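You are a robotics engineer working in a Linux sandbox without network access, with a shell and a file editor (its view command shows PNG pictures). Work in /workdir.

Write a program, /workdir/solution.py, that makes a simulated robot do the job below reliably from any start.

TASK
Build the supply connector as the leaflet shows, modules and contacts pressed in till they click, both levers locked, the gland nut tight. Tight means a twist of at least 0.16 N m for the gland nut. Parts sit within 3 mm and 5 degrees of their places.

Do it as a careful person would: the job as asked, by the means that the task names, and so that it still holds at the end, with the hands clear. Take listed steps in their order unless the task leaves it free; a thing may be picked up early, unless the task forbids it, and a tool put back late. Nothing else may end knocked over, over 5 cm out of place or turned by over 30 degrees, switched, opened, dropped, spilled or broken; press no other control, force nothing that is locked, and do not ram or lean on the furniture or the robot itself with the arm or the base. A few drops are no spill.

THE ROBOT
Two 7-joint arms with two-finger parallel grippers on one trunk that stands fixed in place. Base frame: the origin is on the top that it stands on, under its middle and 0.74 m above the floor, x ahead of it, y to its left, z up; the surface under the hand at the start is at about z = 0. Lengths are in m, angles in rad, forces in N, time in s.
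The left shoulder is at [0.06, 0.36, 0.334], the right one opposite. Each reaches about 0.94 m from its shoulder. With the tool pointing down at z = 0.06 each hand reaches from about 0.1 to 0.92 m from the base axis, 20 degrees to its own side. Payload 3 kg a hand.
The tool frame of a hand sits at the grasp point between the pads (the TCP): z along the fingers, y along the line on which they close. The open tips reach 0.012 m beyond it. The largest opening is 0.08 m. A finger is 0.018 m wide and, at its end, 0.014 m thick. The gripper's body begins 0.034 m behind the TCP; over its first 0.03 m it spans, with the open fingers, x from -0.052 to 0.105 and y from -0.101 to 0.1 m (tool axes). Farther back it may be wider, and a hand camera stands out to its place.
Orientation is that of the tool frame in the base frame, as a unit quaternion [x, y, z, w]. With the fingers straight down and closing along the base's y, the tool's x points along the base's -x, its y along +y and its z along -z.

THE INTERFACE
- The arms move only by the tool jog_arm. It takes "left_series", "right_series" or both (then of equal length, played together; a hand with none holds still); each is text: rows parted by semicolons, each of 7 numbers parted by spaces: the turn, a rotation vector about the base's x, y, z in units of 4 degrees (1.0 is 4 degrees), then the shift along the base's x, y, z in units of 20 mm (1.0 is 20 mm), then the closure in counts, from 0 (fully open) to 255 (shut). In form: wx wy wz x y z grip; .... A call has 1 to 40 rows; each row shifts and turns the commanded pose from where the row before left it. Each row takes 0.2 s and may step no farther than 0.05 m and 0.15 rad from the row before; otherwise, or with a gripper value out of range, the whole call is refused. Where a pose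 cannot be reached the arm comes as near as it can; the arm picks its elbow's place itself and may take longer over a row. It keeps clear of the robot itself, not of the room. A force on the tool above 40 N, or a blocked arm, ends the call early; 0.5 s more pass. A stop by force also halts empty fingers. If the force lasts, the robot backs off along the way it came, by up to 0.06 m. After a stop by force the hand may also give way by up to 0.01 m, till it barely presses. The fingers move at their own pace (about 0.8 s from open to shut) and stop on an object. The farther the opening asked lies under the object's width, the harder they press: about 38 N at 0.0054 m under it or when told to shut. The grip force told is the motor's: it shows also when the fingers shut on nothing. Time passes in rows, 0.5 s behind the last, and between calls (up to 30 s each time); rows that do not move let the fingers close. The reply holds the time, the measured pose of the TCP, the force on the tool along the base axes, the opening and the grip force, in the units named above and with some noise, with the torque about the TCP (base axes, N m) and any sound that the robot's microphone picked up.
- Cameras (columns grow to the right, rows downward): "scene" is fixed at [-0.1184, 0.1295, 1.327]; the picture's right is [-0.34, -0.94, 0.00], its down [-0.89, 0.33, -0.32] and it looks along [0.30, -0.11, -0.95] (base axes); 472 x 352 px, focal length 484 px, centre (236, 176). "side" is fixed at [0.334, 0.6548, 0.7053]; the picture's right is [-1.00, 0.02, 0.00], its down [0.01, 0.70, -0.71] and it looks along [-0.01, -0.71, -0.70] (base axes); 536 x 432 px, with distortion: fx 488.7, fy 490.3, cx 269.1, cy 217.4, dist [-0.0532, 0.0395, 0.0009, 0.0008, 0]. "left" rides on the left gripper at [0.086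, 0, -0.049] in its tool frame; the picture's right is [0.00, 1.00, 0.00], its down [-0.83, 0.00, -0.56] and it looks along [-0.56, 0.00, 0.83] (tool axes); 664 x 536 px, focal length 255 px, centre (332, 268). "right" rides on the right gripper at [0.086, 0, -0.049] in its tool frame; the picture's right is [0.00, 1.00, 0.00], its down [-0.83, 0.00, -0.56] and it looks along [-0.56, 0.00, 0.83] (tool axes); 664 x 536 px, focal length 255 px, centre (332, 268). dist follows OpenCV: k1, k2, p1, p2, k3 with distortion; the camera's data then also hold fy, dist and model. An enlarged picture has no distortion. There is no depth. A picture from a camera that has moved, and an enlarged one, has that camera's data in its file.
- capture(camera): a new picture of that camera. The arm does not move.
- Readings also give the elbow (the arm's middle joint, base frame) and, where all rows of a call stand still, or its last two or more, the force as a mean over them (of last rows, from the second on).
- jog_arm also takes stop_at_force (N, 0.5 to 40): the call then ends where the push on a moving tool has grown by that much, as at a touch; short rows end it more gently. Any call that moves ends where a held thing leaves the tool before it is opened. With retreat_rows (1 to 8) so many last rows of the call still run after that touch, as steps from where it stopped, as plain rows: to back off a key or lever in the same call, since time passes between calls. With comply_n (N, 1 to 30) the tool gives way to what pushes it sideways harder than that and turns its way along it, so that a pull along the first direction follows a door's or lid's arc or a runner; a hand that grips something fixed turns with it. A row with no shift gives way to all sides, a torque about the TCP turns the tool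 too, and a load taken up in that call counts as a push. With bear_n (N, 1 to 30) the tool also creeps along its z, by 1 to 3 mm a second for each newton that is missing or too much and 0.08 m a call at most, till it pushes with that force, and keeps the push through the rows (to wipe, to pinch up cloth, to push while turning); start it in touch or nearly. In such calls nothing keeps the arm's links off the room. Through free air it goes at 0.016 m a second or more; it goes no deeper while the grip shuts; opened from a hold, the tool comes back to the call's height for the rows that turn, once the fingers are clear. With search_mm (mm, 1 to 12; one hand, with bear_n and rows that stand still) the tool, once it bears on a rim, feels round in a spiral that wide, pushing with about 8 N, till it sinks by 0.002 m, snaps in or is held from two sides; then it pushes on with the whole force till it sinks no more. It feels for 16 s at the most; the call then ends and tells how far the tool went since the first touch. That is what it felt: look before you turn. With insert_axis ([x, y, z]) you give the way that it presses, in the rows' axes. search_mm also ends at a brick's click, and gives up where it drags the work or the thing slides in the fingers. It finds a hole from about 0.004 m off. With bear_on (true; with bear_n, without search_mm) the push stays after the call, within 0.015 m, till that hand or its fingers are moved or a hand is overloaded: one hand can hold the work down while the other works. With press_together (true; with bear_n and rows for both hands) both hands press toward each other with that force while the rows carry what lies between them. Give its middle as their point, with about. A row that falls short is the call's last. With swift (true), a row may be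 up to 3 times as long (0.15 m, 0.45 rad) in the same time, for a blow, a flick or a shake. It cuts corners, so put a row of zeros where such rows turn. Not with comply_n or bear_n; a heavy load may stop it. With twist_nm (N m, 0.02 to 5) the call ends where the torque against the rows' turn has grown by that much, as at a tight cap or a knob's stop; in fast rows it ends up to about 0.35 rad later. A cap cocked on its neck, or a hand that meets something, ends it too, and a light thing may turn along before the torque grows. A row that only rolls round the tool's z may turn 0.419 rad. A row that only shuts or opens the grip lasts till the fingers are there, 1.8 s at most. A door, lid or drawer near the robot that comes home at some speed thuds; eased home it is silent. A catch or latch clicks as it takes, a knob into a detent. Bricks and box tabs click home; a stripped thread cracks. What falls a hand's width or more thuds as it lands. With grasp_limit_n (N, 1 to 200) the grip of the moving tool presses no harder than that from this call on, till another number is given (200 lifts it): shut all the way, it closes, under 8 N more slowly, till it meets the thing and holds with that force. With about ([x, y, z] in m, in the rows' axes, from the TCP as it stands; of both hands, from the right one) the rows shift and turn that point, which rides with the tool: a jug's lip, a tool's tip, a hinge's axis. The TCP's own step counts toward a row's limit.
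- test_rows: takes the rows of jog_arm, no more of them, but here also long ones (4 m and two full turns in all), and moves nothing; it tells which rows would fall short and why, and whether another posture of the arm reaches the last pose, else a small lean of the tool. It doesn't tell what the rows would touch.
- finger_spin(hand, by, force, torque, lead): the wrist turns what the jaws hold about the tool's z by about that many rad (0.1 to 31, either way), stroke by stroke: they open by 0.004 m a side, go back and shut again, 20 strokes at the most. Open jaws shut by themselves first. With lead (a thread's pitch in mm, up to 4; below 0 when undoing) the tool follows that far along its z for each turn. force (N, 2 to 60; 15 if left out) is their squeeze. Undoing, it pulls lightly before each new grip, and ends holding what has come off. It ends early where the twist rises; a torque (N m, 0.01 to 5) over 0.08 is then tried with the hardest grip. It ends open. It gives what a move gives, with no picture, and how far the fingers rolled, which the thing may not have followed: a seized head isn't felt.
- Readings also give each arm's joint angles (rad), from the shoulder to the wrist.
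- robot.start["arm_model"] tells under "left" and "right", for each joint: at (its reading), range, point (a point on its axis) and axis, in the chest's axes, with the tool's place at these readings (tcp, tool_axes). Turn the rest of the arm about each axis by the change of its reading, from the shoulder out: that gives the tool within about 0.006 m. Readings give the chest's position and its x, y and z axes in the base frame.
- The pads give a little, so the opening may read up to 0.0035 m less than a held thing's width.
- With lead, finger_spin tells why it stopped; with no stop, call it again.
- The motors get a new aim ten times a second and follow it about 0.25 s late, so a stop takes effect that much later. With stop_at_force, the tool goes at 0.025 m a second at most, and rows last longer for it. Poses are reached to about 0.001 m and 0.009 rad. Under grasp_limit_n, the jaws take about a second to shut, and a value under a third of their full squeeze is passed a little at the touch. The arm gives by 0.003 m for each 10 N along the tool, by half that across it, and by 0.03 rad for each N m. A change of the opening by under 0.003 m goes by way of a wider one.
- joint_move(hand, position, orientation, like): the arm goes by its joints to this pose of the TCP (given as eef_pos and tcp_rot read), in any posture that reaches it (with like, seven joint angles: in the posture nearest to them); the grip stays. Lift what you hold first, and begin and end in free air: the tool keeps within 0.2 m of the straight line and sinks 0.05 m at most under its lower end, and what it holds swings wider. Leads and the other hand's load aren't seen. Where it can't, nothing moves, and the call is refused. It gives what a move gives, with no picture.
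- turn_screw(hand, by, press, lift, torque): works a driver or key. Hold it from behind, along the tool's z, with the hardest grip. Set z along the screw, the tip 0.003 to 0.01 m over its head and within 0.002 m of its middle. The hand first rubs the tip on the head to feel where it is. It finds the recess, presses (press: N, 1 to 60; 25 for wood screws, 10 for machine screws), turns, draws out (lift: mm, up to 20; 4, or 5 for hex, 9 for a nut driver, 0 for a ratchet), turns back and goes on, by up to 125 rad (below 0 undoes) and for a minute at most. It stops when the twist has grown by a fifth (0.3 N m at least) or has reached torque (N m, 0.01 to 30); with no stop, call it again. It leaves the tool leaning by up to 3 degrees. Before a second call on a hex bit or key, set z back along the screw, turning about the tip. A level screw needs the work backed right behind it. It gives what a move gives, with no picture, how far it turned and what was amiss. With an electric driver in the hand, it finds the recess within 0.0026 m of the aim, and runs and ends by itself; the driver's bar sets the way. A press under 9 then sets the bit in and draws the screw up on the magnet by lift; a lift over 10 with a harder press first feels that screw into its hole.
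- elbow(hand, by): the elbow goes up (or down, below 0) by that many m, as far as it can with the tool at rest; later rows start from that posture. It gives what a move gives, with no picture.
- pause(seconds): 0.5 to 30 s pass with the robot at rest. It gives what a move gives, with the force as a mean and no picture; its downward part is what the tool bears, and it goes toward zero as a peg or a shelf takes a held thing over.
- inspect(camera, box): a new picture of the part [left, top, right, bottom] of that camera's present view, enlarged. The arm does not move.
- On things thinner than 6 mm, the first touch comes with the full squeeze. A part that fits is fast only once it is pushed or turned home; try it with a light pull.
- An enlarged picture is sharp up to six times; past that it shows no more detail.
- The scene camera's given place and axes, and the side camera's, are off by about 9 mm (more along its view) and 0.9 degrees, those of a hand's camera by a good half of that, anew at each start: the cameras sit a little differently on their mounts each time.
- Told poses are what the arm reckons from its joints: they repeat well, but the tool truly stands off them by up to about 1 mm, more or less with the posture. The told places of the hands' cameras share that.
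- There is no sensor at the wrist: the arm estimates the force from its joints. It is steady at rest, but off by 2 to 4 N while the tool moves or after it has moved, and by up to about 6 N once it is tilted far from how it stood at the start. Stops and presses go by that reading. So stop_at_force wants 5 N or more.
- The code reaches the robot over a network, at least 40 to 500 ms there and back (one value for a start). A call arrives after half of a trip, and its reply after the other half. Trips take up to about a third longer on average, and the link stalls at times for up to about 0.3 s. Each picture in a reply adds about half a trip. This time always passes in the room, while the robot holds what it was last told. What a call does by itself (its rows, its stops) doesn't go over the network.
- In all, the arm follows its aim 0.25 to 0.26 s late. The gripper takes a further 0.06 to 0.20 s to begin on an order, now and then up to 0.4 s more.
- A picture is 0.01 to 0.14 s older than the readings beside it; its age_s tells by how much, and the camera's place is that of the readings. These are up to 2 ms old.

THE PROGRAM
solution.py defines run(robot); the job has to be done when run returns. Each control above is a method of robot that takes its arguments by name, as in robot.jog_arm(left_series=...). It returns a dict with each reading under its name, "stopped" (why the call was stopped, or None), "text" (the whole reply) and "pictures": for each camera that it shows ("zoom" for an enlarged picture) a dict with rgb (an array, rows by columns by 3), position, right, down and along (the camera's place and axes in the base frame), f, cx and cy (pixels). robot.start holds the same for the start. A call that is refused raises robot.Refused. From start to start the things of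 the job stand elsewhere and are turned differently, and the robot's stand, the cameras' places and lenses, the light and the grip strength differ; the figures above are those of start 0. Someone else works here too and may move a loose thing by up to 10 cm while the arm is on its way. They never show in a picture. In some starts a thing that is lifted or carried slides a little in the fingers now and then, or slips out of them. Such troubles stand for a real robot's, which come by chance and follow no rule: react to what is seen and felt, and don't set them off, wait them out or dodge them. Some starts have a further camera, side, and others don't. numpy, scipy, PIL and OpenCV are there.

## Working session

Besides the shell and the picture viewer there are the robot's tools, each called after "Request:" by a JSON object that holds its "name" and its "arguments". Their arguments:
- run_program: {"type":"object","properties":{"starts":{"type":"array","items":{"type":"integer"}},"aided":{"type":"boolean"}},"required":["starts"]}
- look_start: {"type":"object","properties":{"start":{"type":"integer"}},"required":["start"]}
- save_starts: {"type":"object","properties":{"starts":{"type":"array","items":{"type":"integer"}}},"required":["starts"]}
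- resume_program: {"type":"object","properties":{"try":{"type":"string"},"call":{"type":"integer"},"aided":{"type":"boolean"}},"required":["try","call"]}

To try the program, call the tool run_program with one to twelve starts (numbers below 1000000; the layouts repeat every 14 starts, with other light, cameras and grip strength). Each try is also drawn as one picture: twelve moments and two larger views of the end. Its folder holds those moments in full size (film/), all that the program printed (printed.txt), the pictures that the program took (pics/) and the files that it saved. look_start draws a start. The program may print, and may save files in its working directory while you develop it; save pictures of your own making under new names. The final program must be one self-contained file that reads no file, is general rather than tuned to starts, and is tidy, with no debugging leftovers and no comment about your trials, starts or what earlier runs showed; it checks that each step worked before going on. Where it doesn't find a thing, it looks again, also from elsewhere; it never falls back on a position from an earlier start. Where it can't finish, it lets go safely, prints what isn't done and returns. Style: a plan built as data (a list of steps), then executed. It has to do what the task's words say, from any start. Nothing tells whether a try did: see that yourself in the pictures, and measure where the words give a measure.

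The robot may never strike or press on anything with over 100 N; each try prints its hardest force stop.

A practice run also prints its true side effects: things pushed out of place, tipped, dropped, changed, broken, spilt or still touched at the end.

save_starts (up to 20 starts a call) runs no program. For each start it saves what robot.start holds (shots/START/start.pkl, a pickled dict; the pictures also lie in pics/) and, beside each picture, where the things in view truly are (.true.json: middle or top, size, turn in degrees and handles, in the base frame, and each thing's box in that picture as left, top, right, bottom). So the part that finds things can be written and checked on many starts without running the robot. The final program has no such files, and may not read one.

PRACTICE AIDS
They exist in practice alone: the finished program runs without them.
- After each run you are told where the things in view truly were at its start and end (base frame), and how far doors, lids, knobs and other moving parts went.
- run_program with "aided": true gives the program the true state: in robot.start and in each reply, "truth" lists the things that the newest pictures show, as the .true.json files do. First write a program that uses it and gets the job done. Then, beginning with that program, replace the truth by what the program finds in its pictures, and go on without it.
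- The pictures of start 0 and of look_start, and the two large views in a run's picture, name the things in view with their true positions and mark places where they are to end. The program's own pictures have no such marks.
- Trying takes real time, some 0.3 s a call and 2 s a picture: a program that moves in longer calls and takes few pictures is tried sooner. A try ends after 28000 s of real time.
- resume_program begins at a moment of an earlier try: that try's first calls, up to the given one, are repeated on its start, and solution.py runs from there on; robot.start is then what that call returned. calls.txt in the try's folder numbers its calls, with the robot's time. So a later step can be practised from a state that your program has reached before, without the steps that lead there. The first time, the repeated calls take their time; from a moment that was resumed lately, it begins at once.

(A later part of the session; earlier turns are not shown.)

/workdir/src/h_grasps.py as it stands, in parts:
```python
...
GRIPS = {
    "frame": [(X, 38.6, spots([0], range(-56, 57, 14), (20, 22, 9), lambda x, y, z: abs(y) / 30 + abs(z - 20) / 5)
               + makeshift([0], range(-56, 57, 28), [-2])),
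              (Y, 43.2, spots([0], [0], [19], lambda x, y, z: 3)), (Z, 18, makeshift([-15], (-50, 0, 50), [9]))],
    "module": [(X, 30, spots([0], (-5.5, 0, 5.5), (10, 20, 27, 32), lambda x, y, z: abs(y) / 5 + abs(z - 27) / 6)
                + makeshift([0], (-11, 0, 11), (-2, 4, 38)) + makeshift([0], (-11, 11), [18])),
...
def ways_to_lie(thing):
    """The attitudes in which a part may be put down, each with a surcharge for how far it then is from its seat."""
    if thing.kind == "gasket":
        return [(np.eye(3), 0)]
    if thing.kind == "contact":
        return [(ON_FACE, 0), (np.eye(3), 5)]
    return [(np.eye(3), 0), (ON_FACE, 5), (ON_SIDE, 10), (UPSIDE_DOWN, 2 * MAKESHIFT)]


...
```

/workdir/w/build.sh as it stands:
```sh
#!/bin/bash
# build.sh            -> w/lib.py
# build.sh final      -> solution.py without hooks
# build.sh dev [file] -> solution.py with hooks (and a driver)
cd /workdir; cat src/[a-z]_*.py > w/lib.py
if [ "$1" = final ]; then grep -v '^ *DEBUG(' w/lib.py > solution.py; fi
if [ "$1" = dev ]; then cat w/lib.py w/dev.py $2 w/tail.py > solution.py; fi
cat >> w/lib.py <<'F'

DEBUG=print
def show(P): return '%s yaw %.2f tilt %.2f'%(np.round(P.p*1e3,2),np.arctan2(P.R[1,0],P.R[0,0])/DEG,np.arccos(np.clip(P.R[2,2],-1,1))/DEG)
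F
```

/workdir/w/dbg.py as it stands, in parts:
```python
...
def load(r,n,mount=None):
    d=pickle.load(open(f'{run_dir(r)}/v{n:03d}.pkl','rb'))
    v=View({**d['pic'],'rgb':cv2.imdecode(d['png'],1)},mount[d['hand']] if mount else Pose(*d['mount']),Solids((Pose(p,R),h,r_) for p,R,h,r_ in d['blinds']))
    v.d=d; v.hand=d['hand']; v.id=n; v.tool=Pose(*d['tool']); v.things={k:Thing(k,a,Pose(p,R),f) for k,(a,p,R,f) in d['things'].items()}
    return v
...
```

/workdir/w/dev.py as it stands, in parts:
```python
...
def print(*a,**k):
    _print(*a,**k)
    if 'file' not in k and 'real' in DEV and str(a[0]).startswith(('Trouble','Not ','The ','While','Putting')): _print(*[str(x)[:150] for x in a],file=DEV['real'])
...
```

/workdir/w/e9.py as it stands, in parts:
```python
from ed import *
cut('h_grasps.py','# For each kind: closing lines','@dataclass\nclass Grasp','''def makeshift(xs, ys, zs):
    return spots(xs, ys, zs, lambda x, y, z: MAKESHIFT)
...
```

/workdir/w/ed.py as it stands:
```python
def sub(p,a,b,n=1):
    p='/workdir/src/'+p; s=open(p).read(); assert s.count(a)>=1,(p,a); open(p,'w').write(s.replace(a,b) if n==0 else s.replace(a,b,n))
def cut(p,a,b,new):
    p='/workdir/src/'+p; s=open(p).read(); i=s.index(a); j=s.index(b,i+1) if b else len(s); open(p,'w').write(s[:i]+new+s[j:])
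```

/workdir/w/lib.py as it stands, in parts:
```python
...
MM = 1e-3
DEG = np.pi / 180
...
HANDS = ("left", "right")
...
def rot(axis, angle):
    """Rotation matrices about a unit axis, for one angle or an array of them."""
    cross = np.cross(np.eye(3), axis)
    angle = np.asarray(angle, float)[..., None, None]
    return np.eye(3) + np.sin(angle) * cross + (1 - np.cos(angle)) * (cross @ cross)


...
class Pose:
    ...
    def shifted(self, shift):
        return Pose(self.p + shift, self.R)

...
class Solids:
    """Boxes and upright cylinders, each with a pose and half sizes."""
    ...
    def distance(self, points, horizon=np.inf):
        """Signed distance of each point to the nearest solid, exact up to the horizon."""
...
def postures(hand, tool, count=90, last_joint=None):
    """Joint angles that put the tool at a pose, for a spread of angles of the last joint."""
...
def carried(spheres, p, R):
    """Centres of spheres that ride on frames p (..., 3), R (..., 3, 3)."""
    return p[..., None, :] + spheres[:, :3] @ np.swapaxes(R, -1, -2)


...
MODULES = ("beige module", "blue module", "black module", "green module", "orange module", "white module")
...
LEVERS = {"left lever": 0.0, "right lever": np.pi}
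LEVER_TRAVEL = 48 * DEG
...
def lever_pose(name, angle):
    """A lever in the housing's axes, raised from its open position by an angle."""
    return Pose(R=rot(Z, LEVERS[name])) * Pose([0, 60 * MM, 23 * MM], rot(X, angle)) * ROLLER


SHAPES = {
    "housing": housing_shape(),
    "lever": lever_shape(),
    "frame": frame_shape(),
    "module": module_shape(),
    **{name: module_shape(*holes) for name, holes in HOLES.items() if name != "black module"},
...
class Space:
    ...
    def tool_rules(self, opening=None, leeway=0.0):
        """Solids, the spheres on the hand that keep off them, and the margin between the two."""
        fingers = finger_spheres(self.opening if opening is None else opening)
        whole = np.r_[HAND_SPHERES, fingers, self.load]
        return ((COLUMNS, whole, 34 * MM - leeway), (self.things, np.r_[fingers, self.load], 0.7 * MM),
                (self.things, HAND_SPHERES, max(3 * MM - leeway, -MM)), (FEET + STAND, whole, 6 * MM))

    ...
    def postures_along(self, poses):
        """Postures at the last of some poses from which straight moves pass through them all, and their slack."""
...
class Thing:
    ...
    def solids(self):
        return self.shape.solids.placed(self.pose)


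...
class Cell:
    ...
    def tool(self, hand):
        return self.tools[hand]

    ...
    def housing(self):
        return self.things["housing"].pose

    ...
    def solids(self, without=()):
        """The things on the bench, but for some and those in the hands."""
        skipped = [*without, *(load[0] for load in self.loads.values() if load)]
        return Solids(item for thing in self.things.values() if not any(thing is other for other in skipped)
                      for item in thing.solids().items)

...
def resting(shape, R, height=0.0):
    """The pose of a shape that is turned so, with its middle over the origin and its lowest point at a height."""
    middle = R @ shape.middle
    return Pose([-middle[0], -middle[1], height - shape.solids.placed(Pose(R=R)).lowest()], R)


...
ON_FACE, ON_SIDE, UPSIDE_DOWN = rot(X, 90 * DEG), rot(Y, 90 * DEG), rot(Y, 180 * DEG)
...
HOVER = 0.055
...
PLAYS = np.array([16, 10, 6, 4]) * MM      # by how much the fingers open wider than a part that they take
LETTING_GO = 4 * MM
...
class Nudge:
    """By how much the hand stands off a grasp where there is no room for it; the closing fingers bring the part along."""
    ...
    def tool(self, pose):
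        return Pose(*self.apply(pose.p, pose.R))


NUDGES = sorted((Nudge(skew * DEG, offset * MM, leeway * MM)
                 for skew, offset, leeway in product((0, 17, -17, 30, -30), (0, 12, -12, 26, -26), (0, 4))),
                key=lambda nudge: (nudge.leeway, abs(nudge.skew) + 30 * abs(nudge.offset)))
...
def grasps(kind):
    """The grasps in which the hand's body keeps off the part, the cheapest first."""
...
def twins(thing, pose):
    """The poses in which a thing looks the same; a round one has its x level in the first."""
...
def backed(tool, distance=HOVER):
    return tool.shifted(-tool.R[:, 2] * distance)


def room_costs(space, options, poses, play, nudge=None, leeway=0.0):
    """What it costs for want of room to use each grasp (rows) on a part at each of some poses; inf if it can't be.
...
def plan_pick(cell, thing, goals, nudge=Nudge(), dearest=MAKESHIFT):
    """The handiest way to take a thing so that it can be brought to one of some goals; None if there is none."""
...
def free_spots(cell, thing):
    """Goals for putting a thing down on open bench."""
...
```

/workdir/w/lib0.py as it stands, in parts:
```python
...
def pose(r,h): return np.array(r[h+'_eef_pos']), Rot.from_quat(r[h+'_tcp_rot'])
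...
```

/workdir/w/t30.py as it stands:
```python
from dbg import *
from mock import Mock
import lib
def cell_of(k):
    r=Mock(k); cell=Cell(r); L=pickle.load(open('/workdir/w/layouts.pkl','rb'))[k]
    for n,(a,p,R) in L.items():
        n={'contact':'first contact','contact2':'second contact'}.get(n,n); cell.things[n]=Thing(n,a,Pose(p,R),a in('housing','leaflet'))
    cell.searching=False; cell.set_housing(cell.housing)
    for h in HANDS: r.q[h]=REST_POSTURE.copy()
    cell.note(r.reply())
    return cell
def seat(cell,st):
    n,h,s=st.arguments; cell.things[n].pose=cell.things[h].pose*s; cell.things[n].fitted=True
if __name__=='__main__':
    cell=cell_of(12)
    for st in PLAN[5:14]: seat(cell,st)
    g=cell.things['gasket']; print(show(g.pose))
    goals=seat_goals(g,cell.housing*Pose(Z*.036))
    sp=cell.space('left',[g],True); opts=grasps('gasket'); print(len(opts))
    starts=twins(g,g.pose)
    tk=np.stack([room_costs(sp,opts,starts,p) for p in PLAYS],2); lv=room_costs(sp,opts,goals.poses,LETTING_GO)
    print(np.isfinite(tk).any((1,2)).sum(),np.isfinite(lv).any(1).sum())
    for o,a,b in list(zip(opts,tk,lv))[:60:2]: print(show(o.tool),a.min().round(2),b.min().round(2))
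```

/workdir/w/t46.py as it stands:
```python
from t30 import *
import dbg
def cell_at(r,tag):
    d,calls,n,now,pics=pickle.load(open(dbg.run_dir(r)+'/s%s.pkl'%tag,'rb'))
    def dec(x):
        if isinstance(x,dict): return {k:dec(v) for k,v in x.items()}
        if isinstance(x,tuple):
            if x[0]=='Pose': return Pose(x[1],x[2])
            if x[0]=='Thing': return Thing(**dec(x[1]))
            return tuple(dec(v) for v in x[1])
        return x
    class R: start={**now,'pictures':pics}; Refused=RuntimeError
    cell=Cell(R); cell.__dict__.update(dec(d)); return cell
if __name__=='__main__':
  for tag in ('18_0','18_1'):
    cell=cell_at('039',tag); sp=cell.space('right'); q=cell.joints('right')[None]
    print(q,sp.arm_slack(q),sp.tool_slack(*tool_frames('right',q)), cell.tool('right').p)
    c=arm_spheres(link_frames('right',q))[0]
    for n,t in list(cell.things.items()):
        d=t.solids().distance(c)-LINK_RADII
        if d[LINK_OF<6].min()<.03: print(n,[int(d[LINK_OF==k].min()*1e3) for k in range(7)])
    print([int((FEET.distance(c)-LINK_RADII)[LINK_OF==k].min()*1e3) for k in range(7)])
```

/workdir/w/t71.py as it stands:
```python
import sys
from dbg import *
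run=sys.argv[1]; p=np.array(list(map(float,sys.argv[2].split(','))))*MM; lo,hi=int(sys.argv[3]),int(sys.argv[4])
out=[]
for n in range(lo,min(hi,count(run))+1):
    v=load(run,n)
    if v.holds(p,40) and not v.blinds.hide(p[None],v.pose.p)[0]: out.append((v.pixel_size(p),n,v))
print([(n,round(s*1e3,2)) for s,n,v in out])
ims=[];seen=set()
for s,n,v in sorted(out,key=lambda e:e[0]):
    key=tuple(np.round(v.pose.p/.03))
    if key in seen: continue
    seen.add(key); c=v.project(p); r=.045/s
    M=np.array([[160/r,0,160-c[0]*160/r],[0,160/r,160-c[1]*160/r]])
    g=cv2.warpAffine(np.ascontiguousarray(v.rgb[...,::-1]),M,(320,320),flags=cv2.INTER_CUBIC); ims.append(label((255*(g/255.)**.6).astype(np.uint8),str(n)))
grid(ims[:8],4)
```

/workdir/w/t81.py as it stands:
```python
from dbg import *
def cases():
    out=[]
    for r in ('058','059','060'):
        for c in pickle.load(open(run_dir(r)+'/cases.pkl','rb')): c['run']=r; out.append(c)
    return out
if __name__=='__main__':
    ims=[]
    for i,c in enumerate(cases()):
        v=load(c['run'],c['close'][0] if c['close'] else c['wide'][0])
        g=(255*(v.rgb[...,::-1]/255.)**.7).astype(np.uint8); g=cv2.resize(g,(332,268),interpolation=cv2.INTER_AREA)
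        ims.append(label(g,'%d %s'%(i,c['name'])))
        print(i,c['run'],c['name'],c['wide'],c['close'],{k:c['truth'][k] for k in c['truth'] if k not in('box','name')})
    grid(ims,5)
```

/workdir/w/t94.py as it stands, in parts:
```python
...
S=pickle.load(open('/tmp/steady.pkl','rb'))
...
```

```bash
cd /workdir/w; python t71.py 065_start142 337,-141,6 265 280 >/dev/null; cp v.png v1.png; python t71.py 065_start152 248,16,25 91 102 > /dev/null; python -c "
import cv2,numpy as np
a=cv2.imread('v1.png');b=cv2.imread('v.png');cv2.imwrite('v.png',np.vstack([a[:320],b[:320]]))"; cat ../src/e_paths.py | sed -n 1,85p; cat t83.py
```

```text
# ------------------------------------------------------------------- paths

JOINT_WEIGHT = np.array([1.0, 1.0, 0.8, 1.0, 0.5, 0.5, 0.3])
ROOMY = 0.03


def sphere_gap(a, radii_a, b, radii_b):
    """Smallest gap between two sets of spheres, for each of a number of postures."""
    squares = (a ** 2).sum(-1)[..., None] + (b ** 2).sum(-1)[..., None, :] - 2 * a @ np.swapaxes(b, -1, -2)
    return (np.sqrt(np.maximum(squares, 0)) - radii_a[:, None] - radii_b).min((-1, -2))


class Space:
    """What one arm has to keep clear of. A slack is the room left beyond the safety margin, up to ROOMY."""

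    def __init__(self, hand, things, other_arm, opening, load=None):
        self.hand, self.other_arm, self.opening = hand, other_arm, opening
        self.things = things
        self.load = np.zeros((0, 4)) if load is None else load

    def solid_slack(self, solids, centres, radii, margin):
        return (solids.distance(centres, radii.max(initial=0) + margin + ROOMY) - radii - margin).min(-1, initial=ROOMY)

    def tool_rules(self, opening=None, leeway=0.0):
        """Solids, the spheres on the hand that keep off them, and the margin between the two."""
        fingers = finger_spheres(self.opening if opening is None else opening)
        whole = np.r_[HAND_SPHERES, fingers, self.load]
        return ((COLUMNS, whole, 34 * MM - leeway), (self.things, np.r_[fingers, self.load], 0.7 * MM),
                (self.things, HAND_SPHERES, max(3 * MM - leeway, -MM)), (FEET + STAND, whole, 6 * MM))

    def tool_slack(self, p, R, opening=None, leeway=0.0):
        """The slack of the hand at some poses; where it is below zero, it is not reckoned to the end."""
        slack = np.full(p.shape[:-1], ROOMY)
        R = np.broadcast_to(R, slack.shape + (3, 3))
        for solids, spheres, margin in self.tool_rules(opening, leeway):
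            rows = slack > 0
            there = self.solid_slack(solids, carried(spheres, p[rows], R[rows]), spheres[:, 3], margin)
            slack[rows] = np.minimum(slack[rows], there)
        return slack

    def arm_slacks(self, q):
        centres = arm_spheres(link_frames(self.hand, q))
        links, outer, moving = (LINK_OF > 0) & (LINK_OF < 6), (LINK_OF > 1) & (LINK_OF < 6), LINK_OF > 0
        inner, far = LINK_OF < 2, LINK_OF > 3
        return [self.solid_slack(self.things, centres[:, links], LINK_RADII[links], 22 * MM),
                self.solid_slack(STAND, centres[:, outer], LINK_RADII[outer], 30 * MM),
                self.solid_slack(FEET, centres[:, outer], LINK_RADII[outer], 40 * MM),
                sphere_gap(centres[:, moving], LINK_RADII[moving], self.other_arm, LINK_RADII) - 40 * MM,
                sphere_gap(centres[:, inner], LINK_RADII[inner], centres[:, far], LINK_RADII[far]) - 27 * MM,
                (joint_room(q) - 0.04) * 0.2]

    def slacks(self, q):
        """For each posture (rows), its slack by each of the rules for the arm and the hand."""
        p, R = tool_frames(self.hand, q)
        of_hand = [self.solid_slack(solids, carried(spheres, p, R), spheres[:, 3], margin)
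                   for solids, spheres, margin in self.tool_rules()]
        return np.stack(self.arm_slacks(q) + of_hand, 1)

    def postures_along(self, poses):
        """Postures at the last of some poses from which straight moves pass through them all, and their slack."""
        q = postures(self.hand, poses[0], 60)
        slack = np.full(len(q), ROOMY)
        for pose in [poses[0], *stages(poses)]:
            if len(q):
                before, (q, arrived) = q, follow(self.hand, q, pose)
                calm = (0.35 - np.abs(q - before).max(1)) * 0.2     # near a singular posture, the joints race
                slack = np.minimum.reduce([slack, calm, *self.arm_slacks(q)])
                q, slack = q[arrived & (slack > 0)], slack[arrived & (slack > 0)]
        return q, slack


def between(a, b, share):
    return Pose(a.p + (b.p - a.p) * share, turn(turn_of(b.R @ a.R.T) * share) @ a.R)


def stages(poses, shift=0.04, angle=0.3):
    """Closely spaced poses along straight moves through some poses, without the first."""
    for a, b in zip(poses, poses[1:]):
        count = int(np.ceil(max(np.divide(a.gap(b), (shift, angle)).max(), 1)))
        yield from (between(a, b, (k + 1) / count) for k in range(count))


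def travel(a, b):
import sys,time
from dbg import *
import lib
from t81 import cases
log=[]
lib.DEBUG=lambda *a:log.append(' '.join(map(str,a))); lib.show=show
class FC:
    loads={}
    def solids(s,without=()): return sum((t.solids() for t in s.things.values() if not any(t is w for w in without)),Solids())
C=cases(); which=[int(a) for a in sys.argv[1:]] or range(len(C)); ims=[]
for i in which:
    c=C[i]; views=[load(c['run'],n) for n in c['close']]; cell=FC(); cell.things=views[0].things; shape=SHAPES[c['kind']]
    tc=np.array(c['truth']['centre']); t=time.time(); log.clear()
    s=examine(views,c['kind'],Pose(tc-shape.middle+[.004,-.003,.003]),cell.things.values())
    (name,s),=christened(cell,c['kind'],[s]); P=right_way_round(cell,name,c['kind'],s)
    print(i,c['name'],'=',name,'tilt',c['truth']['tilt'],'got %.1f'%(np.arccos(np.clip(P.R[2,2],-1,1))/DEG),'off',((P(shape.middle)-tc)*1e3).round(1),'score %.2f'%s.score,'t %.0f'%(time.time()-t),[l for l in log if 'tint' in l or 'round' in l],flush=True)
    pickle.dump((name,P.p,P.R),open(f'/tmp/case{i}.pkl','wb'))
```

View /workdir/w/v.png

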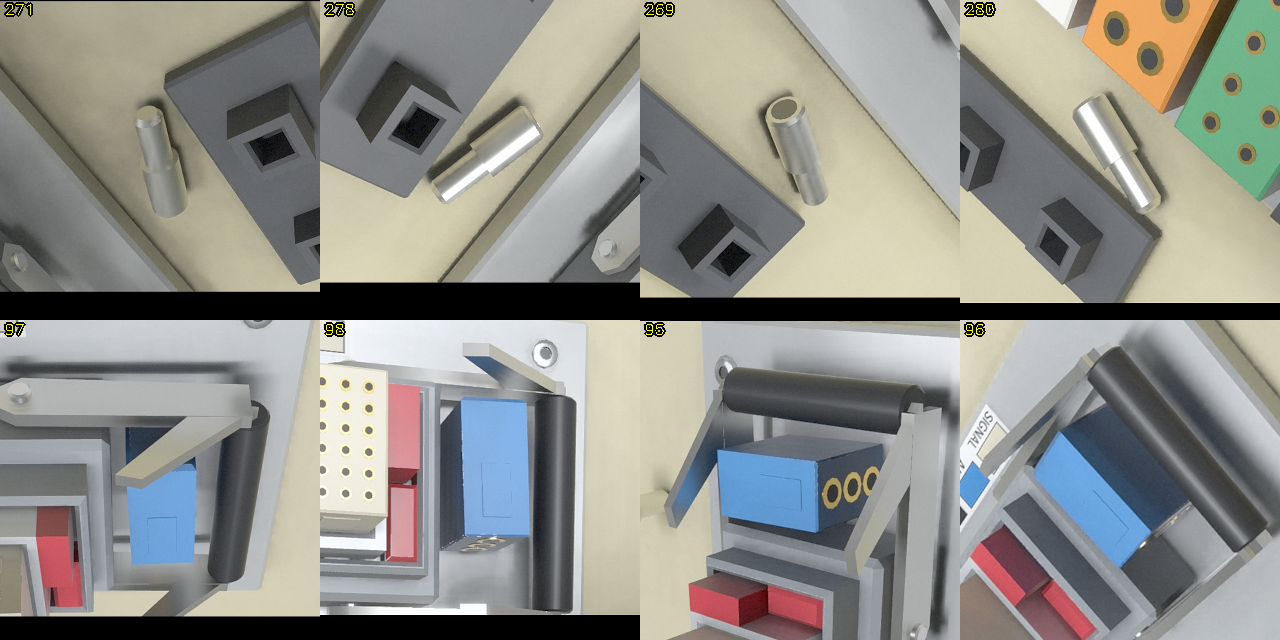

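```bash
cd /workdir/runs; for f in */calls.log; do if ! grep -a -q "^DROP" $f; then grep -a "left the tool" $f | sed "s/^\([0-9]*\) t=\([0-9.]*\) \([a-z_]*\).* p \(\[[^]]*\]\).*/${f%%/*} \1 \3 \4/" | while read r c rest; do n=$(grep -a -A14 "^$c t=" $f | grep -a -m1 "^Trouble\|^While" | sed 's/.*: the //; s/ slipped.*//'); echo "$r $c $rest $n"; done; fi; done 2>/dev/null | cut -c1-100 | tail -50
```

```text
039_start54 368 joint_move [ 200.1 -280.    78.5] gasket
041_start76 409 jog_arm [ 256.5 -192.   126. ] gasket
041_start82 428 joint_move [257.9 -76.  125.7] held thing left the tool; the commanded pose is now t
Trouble with the gasket on the housing: the left arm was stopped: stopped (left hand): the held thin
041_start82 462 jog_arm [255.9 -55.2 113.5] gasket does not sit in the fingers as it should
041_start82 498 jog_arm [257.6 -90.2  89.2] 
041_start82 518 jog_arm [ 256.8 -101.9  103.7] gasket
041_start82 553 joint_move [316.7 -43.4 172.4] held thing left the tool; the commanded pose is now t
While clearing the right hand: the right arm was stopped: stopped (right hand): the held thing left 
048_start86 177 joint_move [ 216.5 -127.8  154.9] black module
048_start88 515 jog_arm [ 175.3 -484.8  120.6] gasket
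048_start88 545 jog_arm [ 183.9 -504.    80.9] gasket cannot be brought there as it is held
050_start88 391 joint_move [ 361.7 -516.   141.9] gasket
053_start100 288 joint_move [378.3  47.5 106.7] first contact
053_start104 363 joint_move [ 302.2 -521.3  143.8] gasket
053_start104 393 joint_move [ 452.2 -308.   191.2] held thing left the tool; the commanded pose is n
Trouble with the gasket on the housing: the right arm was stopped: stopped (right hand): the held th
053_start99 210 jog_arm [113.7 -32.4  85.7] 
058_start100 279 jog_arm [151.9 233.3  85. ] 
058_start100 281 jog_arm [151.8 233.4  85.2] 
058_start100 397 jog_arm [ 424.7 -464.   110.6] hood
062_start110 172 joint_move [246.5 -99.1 154.4] black module
062_start118 464 jog_arm [ 252.3 -200.7   65. ] gasket cannot be brought there as it is held
062_start118 575 jog_arm [ 252.8 -210.8   65.5] gasket
062_start118 700 joint_move [ 408.4 -365.5  203.6] hood
062_start121 589 joint_move [253.2 -30.3 174.6] nut
063_start110 87 joint_move [282.   87.1 128.8] frame
063_start122 424 joint_move [ 307.7 -280.7  203.1] hood
063_start122 469 jog_arm [ 349.4 -442.4  150.3] 
063_start86 288 joint_move [300.7 -89.  133.9] first contact
064_start131 137 joint_move [ 254.6 -130.7  129.8] beige module
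```

```bash
cd /workdir/w; cat t85.py; sed -n 1,40p dbg.py | cut -c1-200
```

```text
from t46 import *
import time,sys
from t81 import cases
lib.DEBUG=lambda *a:None
SEATS={st.arguments[0]:st.arguments[1:] for st in PLAN if st.action is fit_part}
def chain(cell,th,seat):
    txt=''
    for _ in range(4):
        goals=seat_goals(th,seat); pk=plan_pick(cell,th,goals)
        if pk: return txt+'OK %s%d/w%d'%(pk.hand[0],round(np.arccos(-pk.grasp.tool.R[2,2])/DEG),pk.grasp.width*1e3)
        if not goals.approach: return txt+'ENCIRCLED, no pick'
        goals=free_spots(cell,th)
        for nd in NUDGES:
            pk=plan_pick(cell,th,goals,nd,np.inf)
            if pk: break
        if not pk: return txt+'IMPOSSIBLE'
        g=pk.grasp; cell.loads[pk.hand]=th,g.tool.inv(); th.width=g.width; cell.now[pk.hand+'_opening']=g.width
        th.seat=seat; th.pose=pk.pose; goals=stepping_stones(cell,pk.hand); num,q=plan_delivery(cell,pk.hand,goals); cell.loads[pk.hand]=None; cell.note(cell.robot.reply())
        txt+='RE[s%d,%d %s%d/w%d+%d z%.0f]'%(round(nd.skew/DEG),nd.offset*1e3,pk.hand[0],round(np.arccos(-g.tool.R[2,2])/DEG),g.width*1e3,round((pk.opening-g.width)*1e3),g.tool(Z*PAD_MIDDLE)[2]*1e3)
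        if num is None: return txt+' no delivery'
        th.pose=goals.poses[num]; th.pose=levelled(th.shape,th.pose); th.pose=th.pose.shifted(-Z*th.solids().lowest()); txt+='->tilt%d '%round(np.arccos(np.clip(goals.poses[num].R[2,2],-1,1))/DEG)
    return txt+'TOO MANY'
if __name__=='__main__':
  C=cases()
  for i in [int(a) for a in sys.argv[1:]] or range(len(C)):
    c=C[i]; v=dbg.load(c['run'],c['close'][0]); cell=cell_of(2); cell.things=dict(v.things); name=c['name']; t=time.time()
    _,p,R=pickle.load(open(f'/tmp/case{i}.pkl','rb')); th=cell.things[name]=Thing(name,c['kind'],Pose(p,R))
    host,s=SEATS[name]; hp=cell.housing*Pose(Z*{'housing':0,'frame':.04,'black module':.043,'hood':.042}[host]); 
    if host=='black module': hp=hp*Pose(Y*0.0103)
    print(i,name,chain(cell,th,hp*s),'%ds'%(time.time()-t),flush=True)
import cv2, numpy as np, json, glob, pickle
from lib import *
def overlay(view, items, others=None, gamma=0.7, zoom=1):
    g=(255*(view.rgb[...,::-1]/255.)**gamma).astype(np.uint8)
    g=cv2.resize(g,None,fx=zoom,fy=zoom,interpolation=cv2.INTER_CUBIC) if zoom!=1 else g.copy()
    for shape,pose in items:
        m=Marks(view,shape,pose,others or Solids(),0)
        sup=Match([m],[np.eye(6)]).support(np.zeros(6)) if len(m.weight) else []
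        for p,a,s in zip(m.pixels,m.across,sup):
            t=a[::-1]*[1,-1]*2; p=(p+.5)*zoom-.5
            cv2.line(g,tuple(np.round((p-t)*16).astype(int)),tuple(np.round((p+t)*16).astype(int)),(0,int(255*min(1,s*1.5)),int(255*min(1,2*(1-s)))),1,cv2.LINE_AA,4)
    return g
def grid(ims,cols=3,scale=1.0,out='/workdir/w/v.png'):
    ims=[cv2.resize(i,None,fx=scale,fy=scale,interpolation=cv2.INTER_AREA) if scale!=1 else i for i in ims]
    h=max(i.shape[0] for i in ims); w=max(i.shape[1] for i in ims)
    ims=[cv2.copyMakeBorder(i,0,h-i.shape[0],0,w-i.shape[1],0) for i in ims]
    while len(ims)%cols: ims.append(ims[0]*0)
    cv2.imwrite(out,np.vstack([np.hstack(ims[i:i+cols]) for i in range(0,len(ims),cols)]))
def label(im,t,at=(4,14)):
    cv2.putText(im,t,at,0,.5,(0,0,0),3); cv2.putText(im,t,at,0,.5,(0,255,255),1); return im
def old(n):
    import meas
    c=meas.L(n); R=c['R']
    return View(dict(position=c['t'],right=R[:,0],down=R[:,1],along=R[:,2],f=c['f'],cx=c['cx'],cy=c['cy'],rgb=c['rgb']))
def show(P): return '%s yaw %.2f tilt %.2f'%(np.round(P.p*1e3,2),np.arctan2(P.R[1,0],P.R[0,0])/DEG,np.arccos(np.clip(P.R[2,2],-1,1))/DEG)
def run_dir(r): return sorted(glob.glob(f'/workdir/runs/{r}*'))[-1] if not str(r).startswith('/') else r
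def load(r,n,mount=None):
    d=pickle.load(open(f'{run_dir(r)}/v{n:03d}.pkl','rb'))
    v=View({**d['pic'],'rgb':cv2.imdecode(d['png'],1)},mount[d['hand']] if mount else Pose(*d['mount']),Solids((Pose(p,R),h,r_) for p,R,h,r_ in d['blinds']))
    v.d=d; v.hand=d['hand']; v.id=n; v.tool=Pose(*d['tool']); v.things={k:Thing(k,a,Pose(p,R),f) for k,(a,p,R,f) in d['things'].items()}
    return v
def count(r): return len(glob.glob(run_dir(r)+'/v*.pkl'))
np.set_printoptions(precision=4,suppress=True,linewidth=200)
def mounts(r): return {h:Pose(*m) for h,m in pickle.load(open('/workdir/w/mounts.pkl','rb'))[run_dir(r)].items()}
def rect(v,P,ur,vr,s=0.2,step=10,gamma=.7):
    "plane z=0 of pose P; u along P.x, v along P.y; mm"
    u,w=np.meshgrid(np.arange(*ur,s),np.arange(*vr,s)); px=v.project(P(np.stack([u,w,0*u],-1)*MM)).astype(np.float32)
    g=cv2.remap(np.ascontiguousarray(v.rgb[...,::-1]),px,None,cv2.INTER_CUBIC); g=(255*(g/255.)**gamma).astype(np.uint8); o=g.copy()
    for a in range(-1000,1000,step):
        x=int(round((a-ur[0])/s)); y=int(round((a-vr[0])/s)); cv2.line(o,(x,0),(x,len(g)),(0,255,255)); cv2.line(o,(0,y),(g.shape[1],y),(0,255,255))
```

```bash
cd /workdir/w; cat t46.py | head -40 | cut -c1-220; cat > t100.py <<'E'
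from t46 import *
import time,sys
lib.DEBUG=lambda *a:None
v=dbg.load('065_start142',272); cell=cell_of(2); cell.things=dict(v.things)
print({n:(t.pose.p*1e3).round() for n,t in cell.things.items()})
d=pickle.load(open('../runs/065_start142/s12_2.pkl','rb'))
R=rot(Z,-19.79*DEG)@rot(X,90*DEG)
th=Thing('first contact','contact',Pose([.34217,-.12564,.0058],R)); print(th.middle); cell.things[th.name]=th
space=cell.space('left',[th],True); starts=twins(th,th.pose)
G=grasps('contact'); print(len(G))
for play in PLAYS:
    c=room_costs(space,G,starts,play,Nudge()); print(play,np.isfinite(c).sum())
for g in G:
    if g.width>.03:
        for k,s in enumerate(starts):
            T=s*g.tool
            if T.R[2,2]<-.96 and abs(g.tool.R[0,2])>.99:
                out=[]
                for so,sp,m in space.tool_rules(g.width+.004):
                    dd=so.distance(carried(sp,T.p,T.R),.1)-sp[:,3]-m; out.append('%.1f@%d'%(dd.min()*1e3,dd.argmin()))
                print(k,(T.p*1e3).round(1),T.R[:,2].round(2),T.R[:,0].round(2),g.openings,out)
E
python t100.py
```

```text
from t30 import *
import dbg
def cell_at(r,tag):
    d,calls,n,now,pics=pickle.load(open(dbg.run_dir(r)+'/s%s.pkl'%tag,'rb'))
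    def dec(x):
        if isinstance(x,dict): return {k:dec(v) for k,v in x.items()}
        if isinstance(x,tuple):
            if x[0]=='Pose': return Pose(x[1],x[2])
            if x[0]=='Thing': return Thing(**dec(x[1]))
            return tuple(dec(v) for v in x[1])
        return x
    class R: start={**now,'pictures':pics}; Refused=RuntimeError
    cell=Cell(R); cell.__dict__.update(dec(d)); return cell
if __name__=='__main__':
  for tag in ('18_0','18_1'):
    cell=cell_at('039',tag); sp=cell.space('right'); q=cell.joints('right')[None]
    print(q,sp.arm_slack(q),sp.tool_slack(*tool_frames('right',q)), cell.tool('right').p)
    c=arm_spheres(link_frames('right',q))[0]
    for n,t in list(cell.things.items()):
        d=t.solids().distance(c)-LINK_RADII
        if d[LINK_OF<6].min()<.03: print(n,[int(d[LINK_OF==k].min()*1e3) for k in range(7)])
    print([int((FEET.distance(c)-LINK_RADII)[LINK_OF==k].min()*1e3) for k in range(7)])
{'housing': array([254., -80.,   0.]), 'left lever': array([254.,  38.,  26.]), 'right lever': array([ 255., -198.,   26.]), 'leaflet': array([516., -52.,   0.]), 'tray': array([276., 208.,   0.]), 'hood': array([ 425., -464.,   -0.]), 'gasket': array([ 276., -367.,   10.]), 'rest': array([ 276., -368.,    0.]), 'rack': array([ 369., -166.,   -0.]), 'nut': array([ 252., -552.,    0.]), 'plug': array([ 150., -231.,   -0.]), 'second contact': array([432., 158.,   0.]), 'frame': array([254., -80.,  40.]), 'beige module': array([254., -29.,  43.]), 'blue module': array([254., -50.,  43.]), 'black module': array([254., -70.,  43.]), 'green module': array([254., -91.,  43.]), 'orange module': array([ 254., -111.,   43.]), 'white module': array([ 254., -132.,   43.])}
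[ 0.3362 -0.1422  0.0058]
2002
0.016 0
0.01 0
0.006 0
0.004 0
17 [ 338.6 -142.4   14.5] [-0.24  0.09 -0.97] [ 0.91 -0.33 -0.26] (np.float64(0.038000000000000006), 0.08) ['20.0@0', '-4.3@52', '24.2@50', '48.0@0']
18 [ 336.4 -141.6   14.8] [-0. -0. -1.] [ 0.94 -0.34 -0.  ] (np.float64(0.038000000000000006), 0.08) ['20.0@0', '-3.5@52', '6.7@50', '48.0@0']
19 [ 334.2 -140.8   14.5] [ 0.24 -0.09 -0.97] [ 0.91 -0.33  0.26] (np.float64(0.038000000000000006), 0.08) ['20.0@0', '-2.1@52', '-8.5@50', '48.0@0']
17 [ 338.6 -142.4   14.5] [-0.24  0.09 -0.97] [-0.91  0.33  0.26] (np.float64(0.038000000000000006), 0.08) ['20.0@0', '-4.3@3', '-1.7@54', '48.0@0']
18 [ 336.4 -141.6   14.8] [-0. -0. -1.] [-0.94  0.34  0.  ] (np.float64(0.038000000000000006), 0.08) ['20.0@0', '-3.5@3', '-23.2@54', '48.0@0']
19 [ 334.2 -140.8   14.5] [ 0.24 -0.09 -0.97] [-0.91  0.33 -0.26] (np.float64(0.038000000000000006), 0.08) ['20.0@0', '-2.1@3', '-22.7@55', '48.0@0']
17 [ 339.2 -142.6   16.9] [-0.24  0.09 -0.97] [ 0.91 -0.33 -0.26] (np.float64(0.038000000000000006), 0.08) ['20.0@0', '-2.5@52', '25.9@50', '48.0@0']
18 [ 336.4 -141.6   17.3] [-0. -0. -1.] [ 0.94 -0.34 -0.  ] (np.float64(0.038000000000000006), 0.08) ['20.0@0', '-1.0@52', '7.8@50', '48.0@0']
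19 [ 333.6 -140.6   16.9] [ 0.24 -0.09 -0.97] [ 0.91 -0.33  0.26] (np.float64(0.038000000000000006), 0.08) ['20.0@0', '0.4@52', '-8.7@50', '48.0@0']
17 [ 339.2 -142.6   16.9] [-0.24  0.09 -0.97] [-0.91  0.33  0.26] (np.float64(0.038000000000000006), 0.08) ['20.0@0', '-2.5@3', '0.7@54', '48.0@0']
18 [ 336.4 -141.6   17.3] [-0. -0. -1.] [-0.94  0.34  0.  ] (np.float64(0.038000000000000006), 0.08) ['20.0@0', '-1.0@3', '-20.7@54', '48.0@0']
19 [ 333.6 -140.6   16.9] [ 0.24 -0.09 -0.97] [-0.91  0.33 -0.26] (np.float64(0.038000000000000006), 0.08) ['20.0@0', '0.4@3', '-22.1@55', '48.0@0']
```

```bash
cd /workdir/w; cat > t101.py <<'E'
# census of resting poses near the housing: which have no grip (hand room only)
from t46 import *
import time,sys
lib.DEBUG=lambda *a:None
def stage(kind,rng):
    v=dbg.load('065_start142',272); T=dict(v.things)
    gone=[]
    if kind=='module': gone=list(MODULES[rng.integers(0,6):])
    for n in gone: del T[n]
    if kind in('nut','plug'):
        H=T['housing'].pose
        T['hood']=Thing('hood','hood',H*Pose(Z*.042),True); del T['gasket']
        for n in LEVERS: T[n]=Thing(n,'lever',H*lever_pose(n,LEVER_TRAVEL),True)
        T.pop(kind); 
        if kind=='nut': T.pop('plug')
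    return T
def sample(kind,rng):
    T=stage(kind,rng); S=sum((t.solids() for t in T.values()),Solids()); sh=SHAPES[kind]; H=T['housing'].pose
    atts={'module':[ON_FACE]*3+[ON_SIDE,np.eye(3)],'contact':[ON_FACE],'plug':[ON_FACE,ON_FACE,np.eye(3)],'nut':[np.eye(3),UPSIDE_DOWN,ON_SIDE]}[kind]
    pts=np.concatenate([np.linspace(a,b,8) for a,b in sh.edges])
    while True:
        P=resting(sh,rot(Z,rng.uniform(0,7))@atts[rng.integers(len(atts))]); xy=H.p+[rng.uniform(-.14,.17),rng.uniform(-.2,.2),0]
        on=abs(xy[0]-H.p[0])<.057 and abs(xy[1]-H.p[1])<.132
        P=P.shifted(xy-P(sh.middle)*[1,1,0]+Z*(.0103 if on else .0003))
        if S.distance(P(pts),.01).min()<0: continue
        d=rot(Z,rng.uniform(0,7))@X*MM
        for k in range(rng.integers(0,40)):
            Q=P.shifted(d); m=Q(sh.middle)-H.p
            if S.distance(Q(pts),.01).min()<0 or (on and not(abs(m[0])<.057 and abs(m[1])<.132)): break
            P=Q
        return T,P
def grippable(cell,th):
    space=cell.space('left',[th],True); starts=twins(th,th.pose); G=grasps(th.kind)
    for k,nd in enumerate(NUDGES):
        for play in (PLAYS[:2] if nd.skew else PLAYS)[::-1]:
            for f in range(0,len(G),400):
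                if np.isfinite(room_costs(space,G[f:f+400],starts,play,nd)).any(): return k
    return None
if __name__=='__main__':
    kind=sys.argv[1]; cell=cell_of(2); out=[]; t=time.time()
    for i in range(int(sys.argv[2])):
        T,P=sample(kind,np.random.default_rng(i)); cell.things=T; th=T['x']=Thing('x',kind,P)
        k=grippable(cell,th); out.append(k)
        if k!=0: print(i,'nudge',k,'at',((th.middle-cell.housing.p)*1e3).round(),'axis',P.R[:,2].round(1),'up',P.R[2].round(),'mods',sum(n in T for n in MODULES),'%ds'%(time.time()-t),flush=True)
    print(kind,'none',sum(k is None for k in out),'of',len(out))
E
(timeout 500 python t101.py module 120 > /tmp/m.txt 2>&1 & timeout 500 python t101.py contact 120 > /tmp/c.txt 2>&1; wait); cat /tmp/m.txt /tmp/c.txt
```

```text
0 nudge 16 at [-107. -207.   15.] axis [-0.3  0.9  0. ] up [-1.  0.  0.] mods 5 8s
92 nudge None at [-138. -232.   15.] axis [1.  0.3 0. ] up [-1.  0.  0.] mods 2 27s
module none 1 of 120
9 nudge None at [-36.  25.  16.] axis [-0.2 -1.   0. ] up [0. 1. 0.] mods 6 217s
18 nudge 8 at [ 84. -87.   6.] axis [0.3 0.9 0. ] up [0. 1. 0.] mods 6 251s
22 nudge 2 at [ -78. -165.    6.] axis [0.5 0.8 0. ] up [0. 1. 0.] mods 6 255s
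27 nudge 5 at [ -50. -142.    6.] axis [-1.  -0.2  0. ] up [0. 1. 0.] mods 6 269s
31 nudge 1 at [-133.   67.    6.] axis [ 0. -1.  0.] up [0. 1. 0.] mods 6 271s
33 nudge 2 at [ -41. -156.    6.] axis [-0.5  0.9  0. ] up [0. 1. 0.] mods 6 279s
35 nudge 45 at [-123. -200.    6.] axis [ 0.3 -0.9  0. ] up [0. 1. 0.] mods 6 327s
36 nudge 3 at [-26. 161.   6.] axis [ 1.  -0.3  0. ] up [0. 1. 0.] mods 6 337s
40 nudge 13 at [-142. -161.    6.] axis [-1.   0.2  0. ] up [0. 1. 0.] mods 6 351s
43 nudge 26 at [-110. -199.    6.] axis [-1.   0.1  0. ] up [0. 1. 0.] mods 6 378s
45 nudge 6 at [ 23. 107.  16.] axis [-0.6 -0.8  0. ] up [0. 1. 0.] mods 6 418s
51 nudge 2 at [-44. -66.  16.] axis [ 0.3 -1.   0. ] up [0. 1. 0.] mods 6 435s
53 nudge 10 at [ 88. -66.   6.] axis [ 0.1 -1.   0. ] up [0. 1. 0.] mods 6 490s
```

```bash
cd /workdir/w; cat > t100.py <<'E'
from t46 import *
import time,sys
lib.DEBUG=lambda *a:None
v=dbg.load('065_start142',272); cell=cell_of(2); cell.things=dict(v.things)
R=rot(Z,-19.79*DEG)@rot(X,90*DEG)
th=Thing('first contact','contact',Pose([.34217,-.12564,.0058],R)); cell.things[th.name]=th
space=cell.space('left',[th],True); starts=twins(th,th.pose)
G=grasps('contact'); ends=[g for g in G if g.width>.03]; print(len(ends),len(G),sorted({round(g.cost,1) for g in ends}))
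for nd in NUDGES[:25]:
    print(nd.skew/DEG,nd.offset,[int(np.isfinite(room_costs(space,ends,starts,play,nd)).sum()) for play in PLAYS],end='; ')
nd=Nudge(17*DEG)
for g in ends:
    for k,s in enumerate(starts):
            T=nd.tool(s*g.tool)
            if T.R[2,2]<-.99 and T.R[0,0]>0:
                out=[]
                for so,sp,m in space.tool_rules(g.width+.010):
                    dd=so.distance(carried(sp,T.p,T.R),.1)-sp[:,3]-m; out.append('%.1f@%d'%(dd.min()*1e3,dd.argmin()))
                print(k,(T.p*1e3).round(1),T.R[:,2].round(2),T.R[:,0].round(2),g.openings,out)
E
python t100.py | cut -c1-1500 | head -30
```

```text
4 2002 [6]
0.0 0.0 [0, 0, 0, 0]; 17.0 0.0 [7, 7, 7, 7]; -17.0 0.0 [0, 0, 0, 0]; 0.0 0.012 [2, 2, 2, 2]; 0.0 -0.012 [5, 5, 5, 5]; 29.999999999999996 0.0 [0, 0, 0, 0]; -29.999999999999996 0.0 [0, 0, 0, 0]; 17.0 0.012 [6, 6, 6, 6]; 17.0 -0.012 [7, 7, 7, 7]; -17.0 0.012 [0, 0, 0, 0]; -17.0 -0.012 [0, 0, 0, 0]; 0.0 0.026000000000000002 [0, 0, 0, 0]; 0.0 -0.026000000000000002 [0, 0, 0, 0]; 29.999999999999996 0.012 [0, 0, 0, 0]; 29.999999999999996 -0.012 [0, 0, 0, 0]; -29.999999999999996 0.012 [0, 0, 0, 0]; -29.999999999999996 -0.012 [0, 0, 0, 0]; 17.0 0.026000000000000002 [0, 0, 0, 0]; 17.0 -0.026000000000000002 [0, 0, 0, 0]; -17.0 0.026000000000000002 [0, 0, 0, 0]; -17.0 -0.026000000000000002 [0, 0, 0, 0]; 29.999999999999996 0.026000000000000002 [0, 0, 0, 0]; 29.999999999999996 -0.026000000000000002 [0, 0, 0, 0]; -29.999999999999996 0.026000000000000002 [0, 0, 0, 0]; -29.999999999999996 -0.026000000000000002 [0, 0, 0, 0]; 18 [ 336.4 -141.6   14.8] [-0. -0. -1.] [ 1.   -0.05 -0.  ] (np.float64(0.038000000000000006), 0.08) ['20.0@0', '1.5@36', '7.0@50', '48.0@0']
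18 [ 336.4 -141.6   17.3] [-0. -0. -1.] [ 1.   -0.05 -0.  ] (np.float64(0.038000000000000006), 0.08) ['20.0@0', '3.9@52', '8.1@50', '48.0@0']
```

```bash
cd /workdir/w; cat >> t100.py <<'E'
print()
goals=free_spots(cell,th); print(len(goals.poses), {tuple((g.p*1e3/40).round()) for g in goals.poses})
pk=plan_pick(cell,th,goals,nd,np.inf); print('PICK',pk and pk.cost)
for g in ends:
    c=room_costs(space,[g],starts,.01,nd)[0]
    print('leaving',np.isfinite(room_costs(space,[g],goals.poses,LETTING_GO)).sum(), 'taking',np.isfinite(c).sum())
    for k in np.flatnonzero(np.isfinite(c)):
        T=nd.tool(starts[k]*g.tool)
        print(k,T.R[:,2].round(2),[ (len(postures(h,T,60)),len(cell.space(h,[th],True).postures_along([T,T.shifted(Z*HOVER),backed(T)])[0])) for h in HANDS])
E
python t100.py | cut -c1-300 | tail -n +3
```

```text
18 [ 336.4 -141.6   17.3] [-0. -0. -1.] [ 1.   -0.05 -0.  ] (np.float64(0.038000000000000006), 0.08) ['20.0@0', '3.9@52', '8.1@50', '48.0@0']

288 {(np.float64(9.0), np.float64(-7.0), np.float64(0.0)), (np.float64(11.0), np.float64(-1.0), np.float64(0.0)), (np.float64(12.0), np.float64(6.0), np.float64(0.0)), (np.float64(12.0), np.float64(-9.0), np.float64(0.0)), (np.float64(10.0), np.float64(-0.0), np.float64(0.0)), (np.float64(10.0), np.
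PICK None
leaving 0 taking 2
17 [-0.26  0.01 -0.97] [(22, 19), (32, 26)]
18 [-0. -0. -1.] [(25, 20), (66, 43)]
leaving 0 taking 0
leaving 0 taking 3
16 [-0.5   0.02 -0.87] [(18, 17), (30, 27)]
17 [-0.26  0.01 -0.97] [(22, 19), (32, 27)]
18 [-0. -0. -1.] [(25, 20), (67, 43)]
leaving 0 taking 2
16 [-0.5   0.02 -0.87] [(20, 17), (32, 26)]
17 [-0.26  0.01 -0.97] [(23, 18), (29, 27)]
```

```bash
cd /workdir/w; python - <<'E'
from ed import *
sub('h_grasps.py',"return [(ON_FACE, 0), (np.eye(3), 5)]","return [(ON_FACE, 0), (ON_SIDE, 0), (np.eye(3), 5)]")
E
./build.sh; cat > t102.py <<'E'
from t46 import *
import collections
lib.DEBUG=lambda *a:None
v=dbg.load('065_start142',272); cell=cell_of(2); cell.things={k:t for k,t in v.things.items() if k in('housing','leaflet')}
for kind in GRIPS:
    th=cell.things['x']=Thing('x',kind,Pose([.34217,-.12564,.0058])); goals=free_spots(cell,th)
    n=len(goals.poses)//4; goals=goals.poses[:n]
    space=cell.space('left',[th],True); G=grasps(kind); ok=np.concatenate([np.isfinite(room_costs(space,G[f:f+100],goals,LETTING_GO)).any(1) for f in range(0,len(G),100)])
    c=collections.Counter((round(g.width*1e3),bool(o)) for g,o in zip(G,ok)); print(kind,sorted(c.items()),flush=True)
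E
python t102.py; python t100.py | grep PICK
```

```text
frame [((18, False), 12), ((18, True), 84), ((39, False), 165), ((39, True), 1137), ((43, True), 26)]
module [((18, False), 146), ((18, True), 1002), ((30, False), 370), ((30, True), 1226), ((36, False), 112), ((36, True), 332)]
contact [((8, False), 374), ((8, True), 70), ((11, False), 806), ((11, True), 748), ((34, True), 4)]
gasket [((5, False), 804), ((5, True), 516), ((57, False), 634), ((57, True), 382)]
hood [((28, False), 4), ((28, True), 202), ((55, True), 202), ((66, True), 36)]
plug [((19, False), 230), ((19, True), 436), ((24, True), 4)]
nut [((26, False), 20), ((26, True), 54), ((34, False), 50), ((34, True), 764), ((39, True), 74)]
PICK 7.585015803283232
```

```bash
cd /workdir/w; (timeout 400 python t101.py nut 150 > /tmp/m.txt 2>&1 & timeout 400 python t101.py plug 150 > /tmp/c.txt 2>&1; wait); cat /tmp/m.txt /tmp/c.txt | cut -c1-100
```

```text
0 nudge None at [-119. -199.   13.] axis [-0. -0. -1.] up [-0.  0. -1.] mods 6 20s
10 nudge 1 at [-98.  76.  13.] axis [0. 0. 1.] up [0. 0. 1.] mods 6 27s
18 nudge 2 at [ -29. -154.   13.] axis [0. 0. 1.] up [0. 0. 1.] mods 6 30s
46 nudge 1 at [-53.  49.  23.] axis [0. 0. 1.] up [0. 0. 1.] mods 6 42s
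54 nudge 1 at [-99.  42.  13.] axis [0. 0. 1.] up [0. 0. 1.] mods 6 48s
65 nudge 2 at [  -5. -102.   23.] axis [ 0.  0. -1.] up [-0.  0. -1.] mods 6 54s
70 nudge 2 at [   7. -117.   27.] axis [ 0.5 -0.9  0. ] up [-1.  0.  0.] mods 6 57s
86 nudge 1 at [ 51. -51.  23.] axis [0. 0. 1.] up [0. 0. 1.] mods 6 65s
90 nudge 1 at [-74.  72.  17.] axis [ 0.2 -1.   0. ] up [-1.  0.  0.] mods 6 67s
109 nudge 1 at [ -99. -147.   17.] axis [-0.5 -0.9  0. ] up [-1.  0.  0.] mods 6 73s
133 nudge 1 at [49. 91. 27.] axis [ 1.  -0.2  0. ] up [-1.  0.  0.] mods 6 82s
144 nudge 2 at [ -48. -161.   13.] axis [0. 0. 1.] up [0. 0. 1.] mods 6 85s
149 nudge 1 at [-78.  -3.  13.] axis [0. 0. 1.] up [0. 0. 1.] mods 6 89s
nut none 1 of 150
0 nudge None at [-119. -199.   10.] axis [-1.   0.3  0. ] up [0. 1. 0.] mods 6 25s
8 nudge 3 at [ -3. 108.  20.] axis [0.8 0.7 0. ] up [0. 1. 0.] mods 6 53s
22 nudge 2 at [-120.   61.   10.] axis [0.5 0.8 0. ] up [0. 1. 0.] mods 6 78s
24 nudge 6 at [ 54. 162.  10.] axis [-0.7  0.7  0. ] up [0. 1. 0.] mods 6 91s
26 nudge 1 at [-112.   80.   10.] axis [-0.3  1.   0. ] up [0. 1. 0.] mods 6 95s
54 nudge 1 at [-99.  42.  10.] axis [ 1. -0.  0.] up [0. 1. 0.] mods 6 132s
72 nudge 1 at [ -68. -154.   10.] axis [-0.4 -0.9  0. ] up [0. 1. 0.] mods 6 167s
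84 nudge 2 at [ 92. 165.  10.] axis [-0.9 -0.4  0. ] up [0. 1. 0.] mods 6 183s
106 nudge 1 at [-101.  -14.   10.] axis [ 0.6 -0.8  0. ] up [0. 1. 0.] mods 6 218s
107 nudge 8 at [10. 92. 23.] axis [0. 0. 1.] up [0. 0. 1.] mods 6 312s
114 nudge 2 at [ -71. -133.   10.] axis [-0.4  0.9  0. ] up [0. 1. 0.] mods 6 331s
144 nudge 5 at [ -48. -161.   10.] axis [-0.7 -0.7  0. ] up [0. 1. 0.] mods 6 384s
plug none 1 of 150
```

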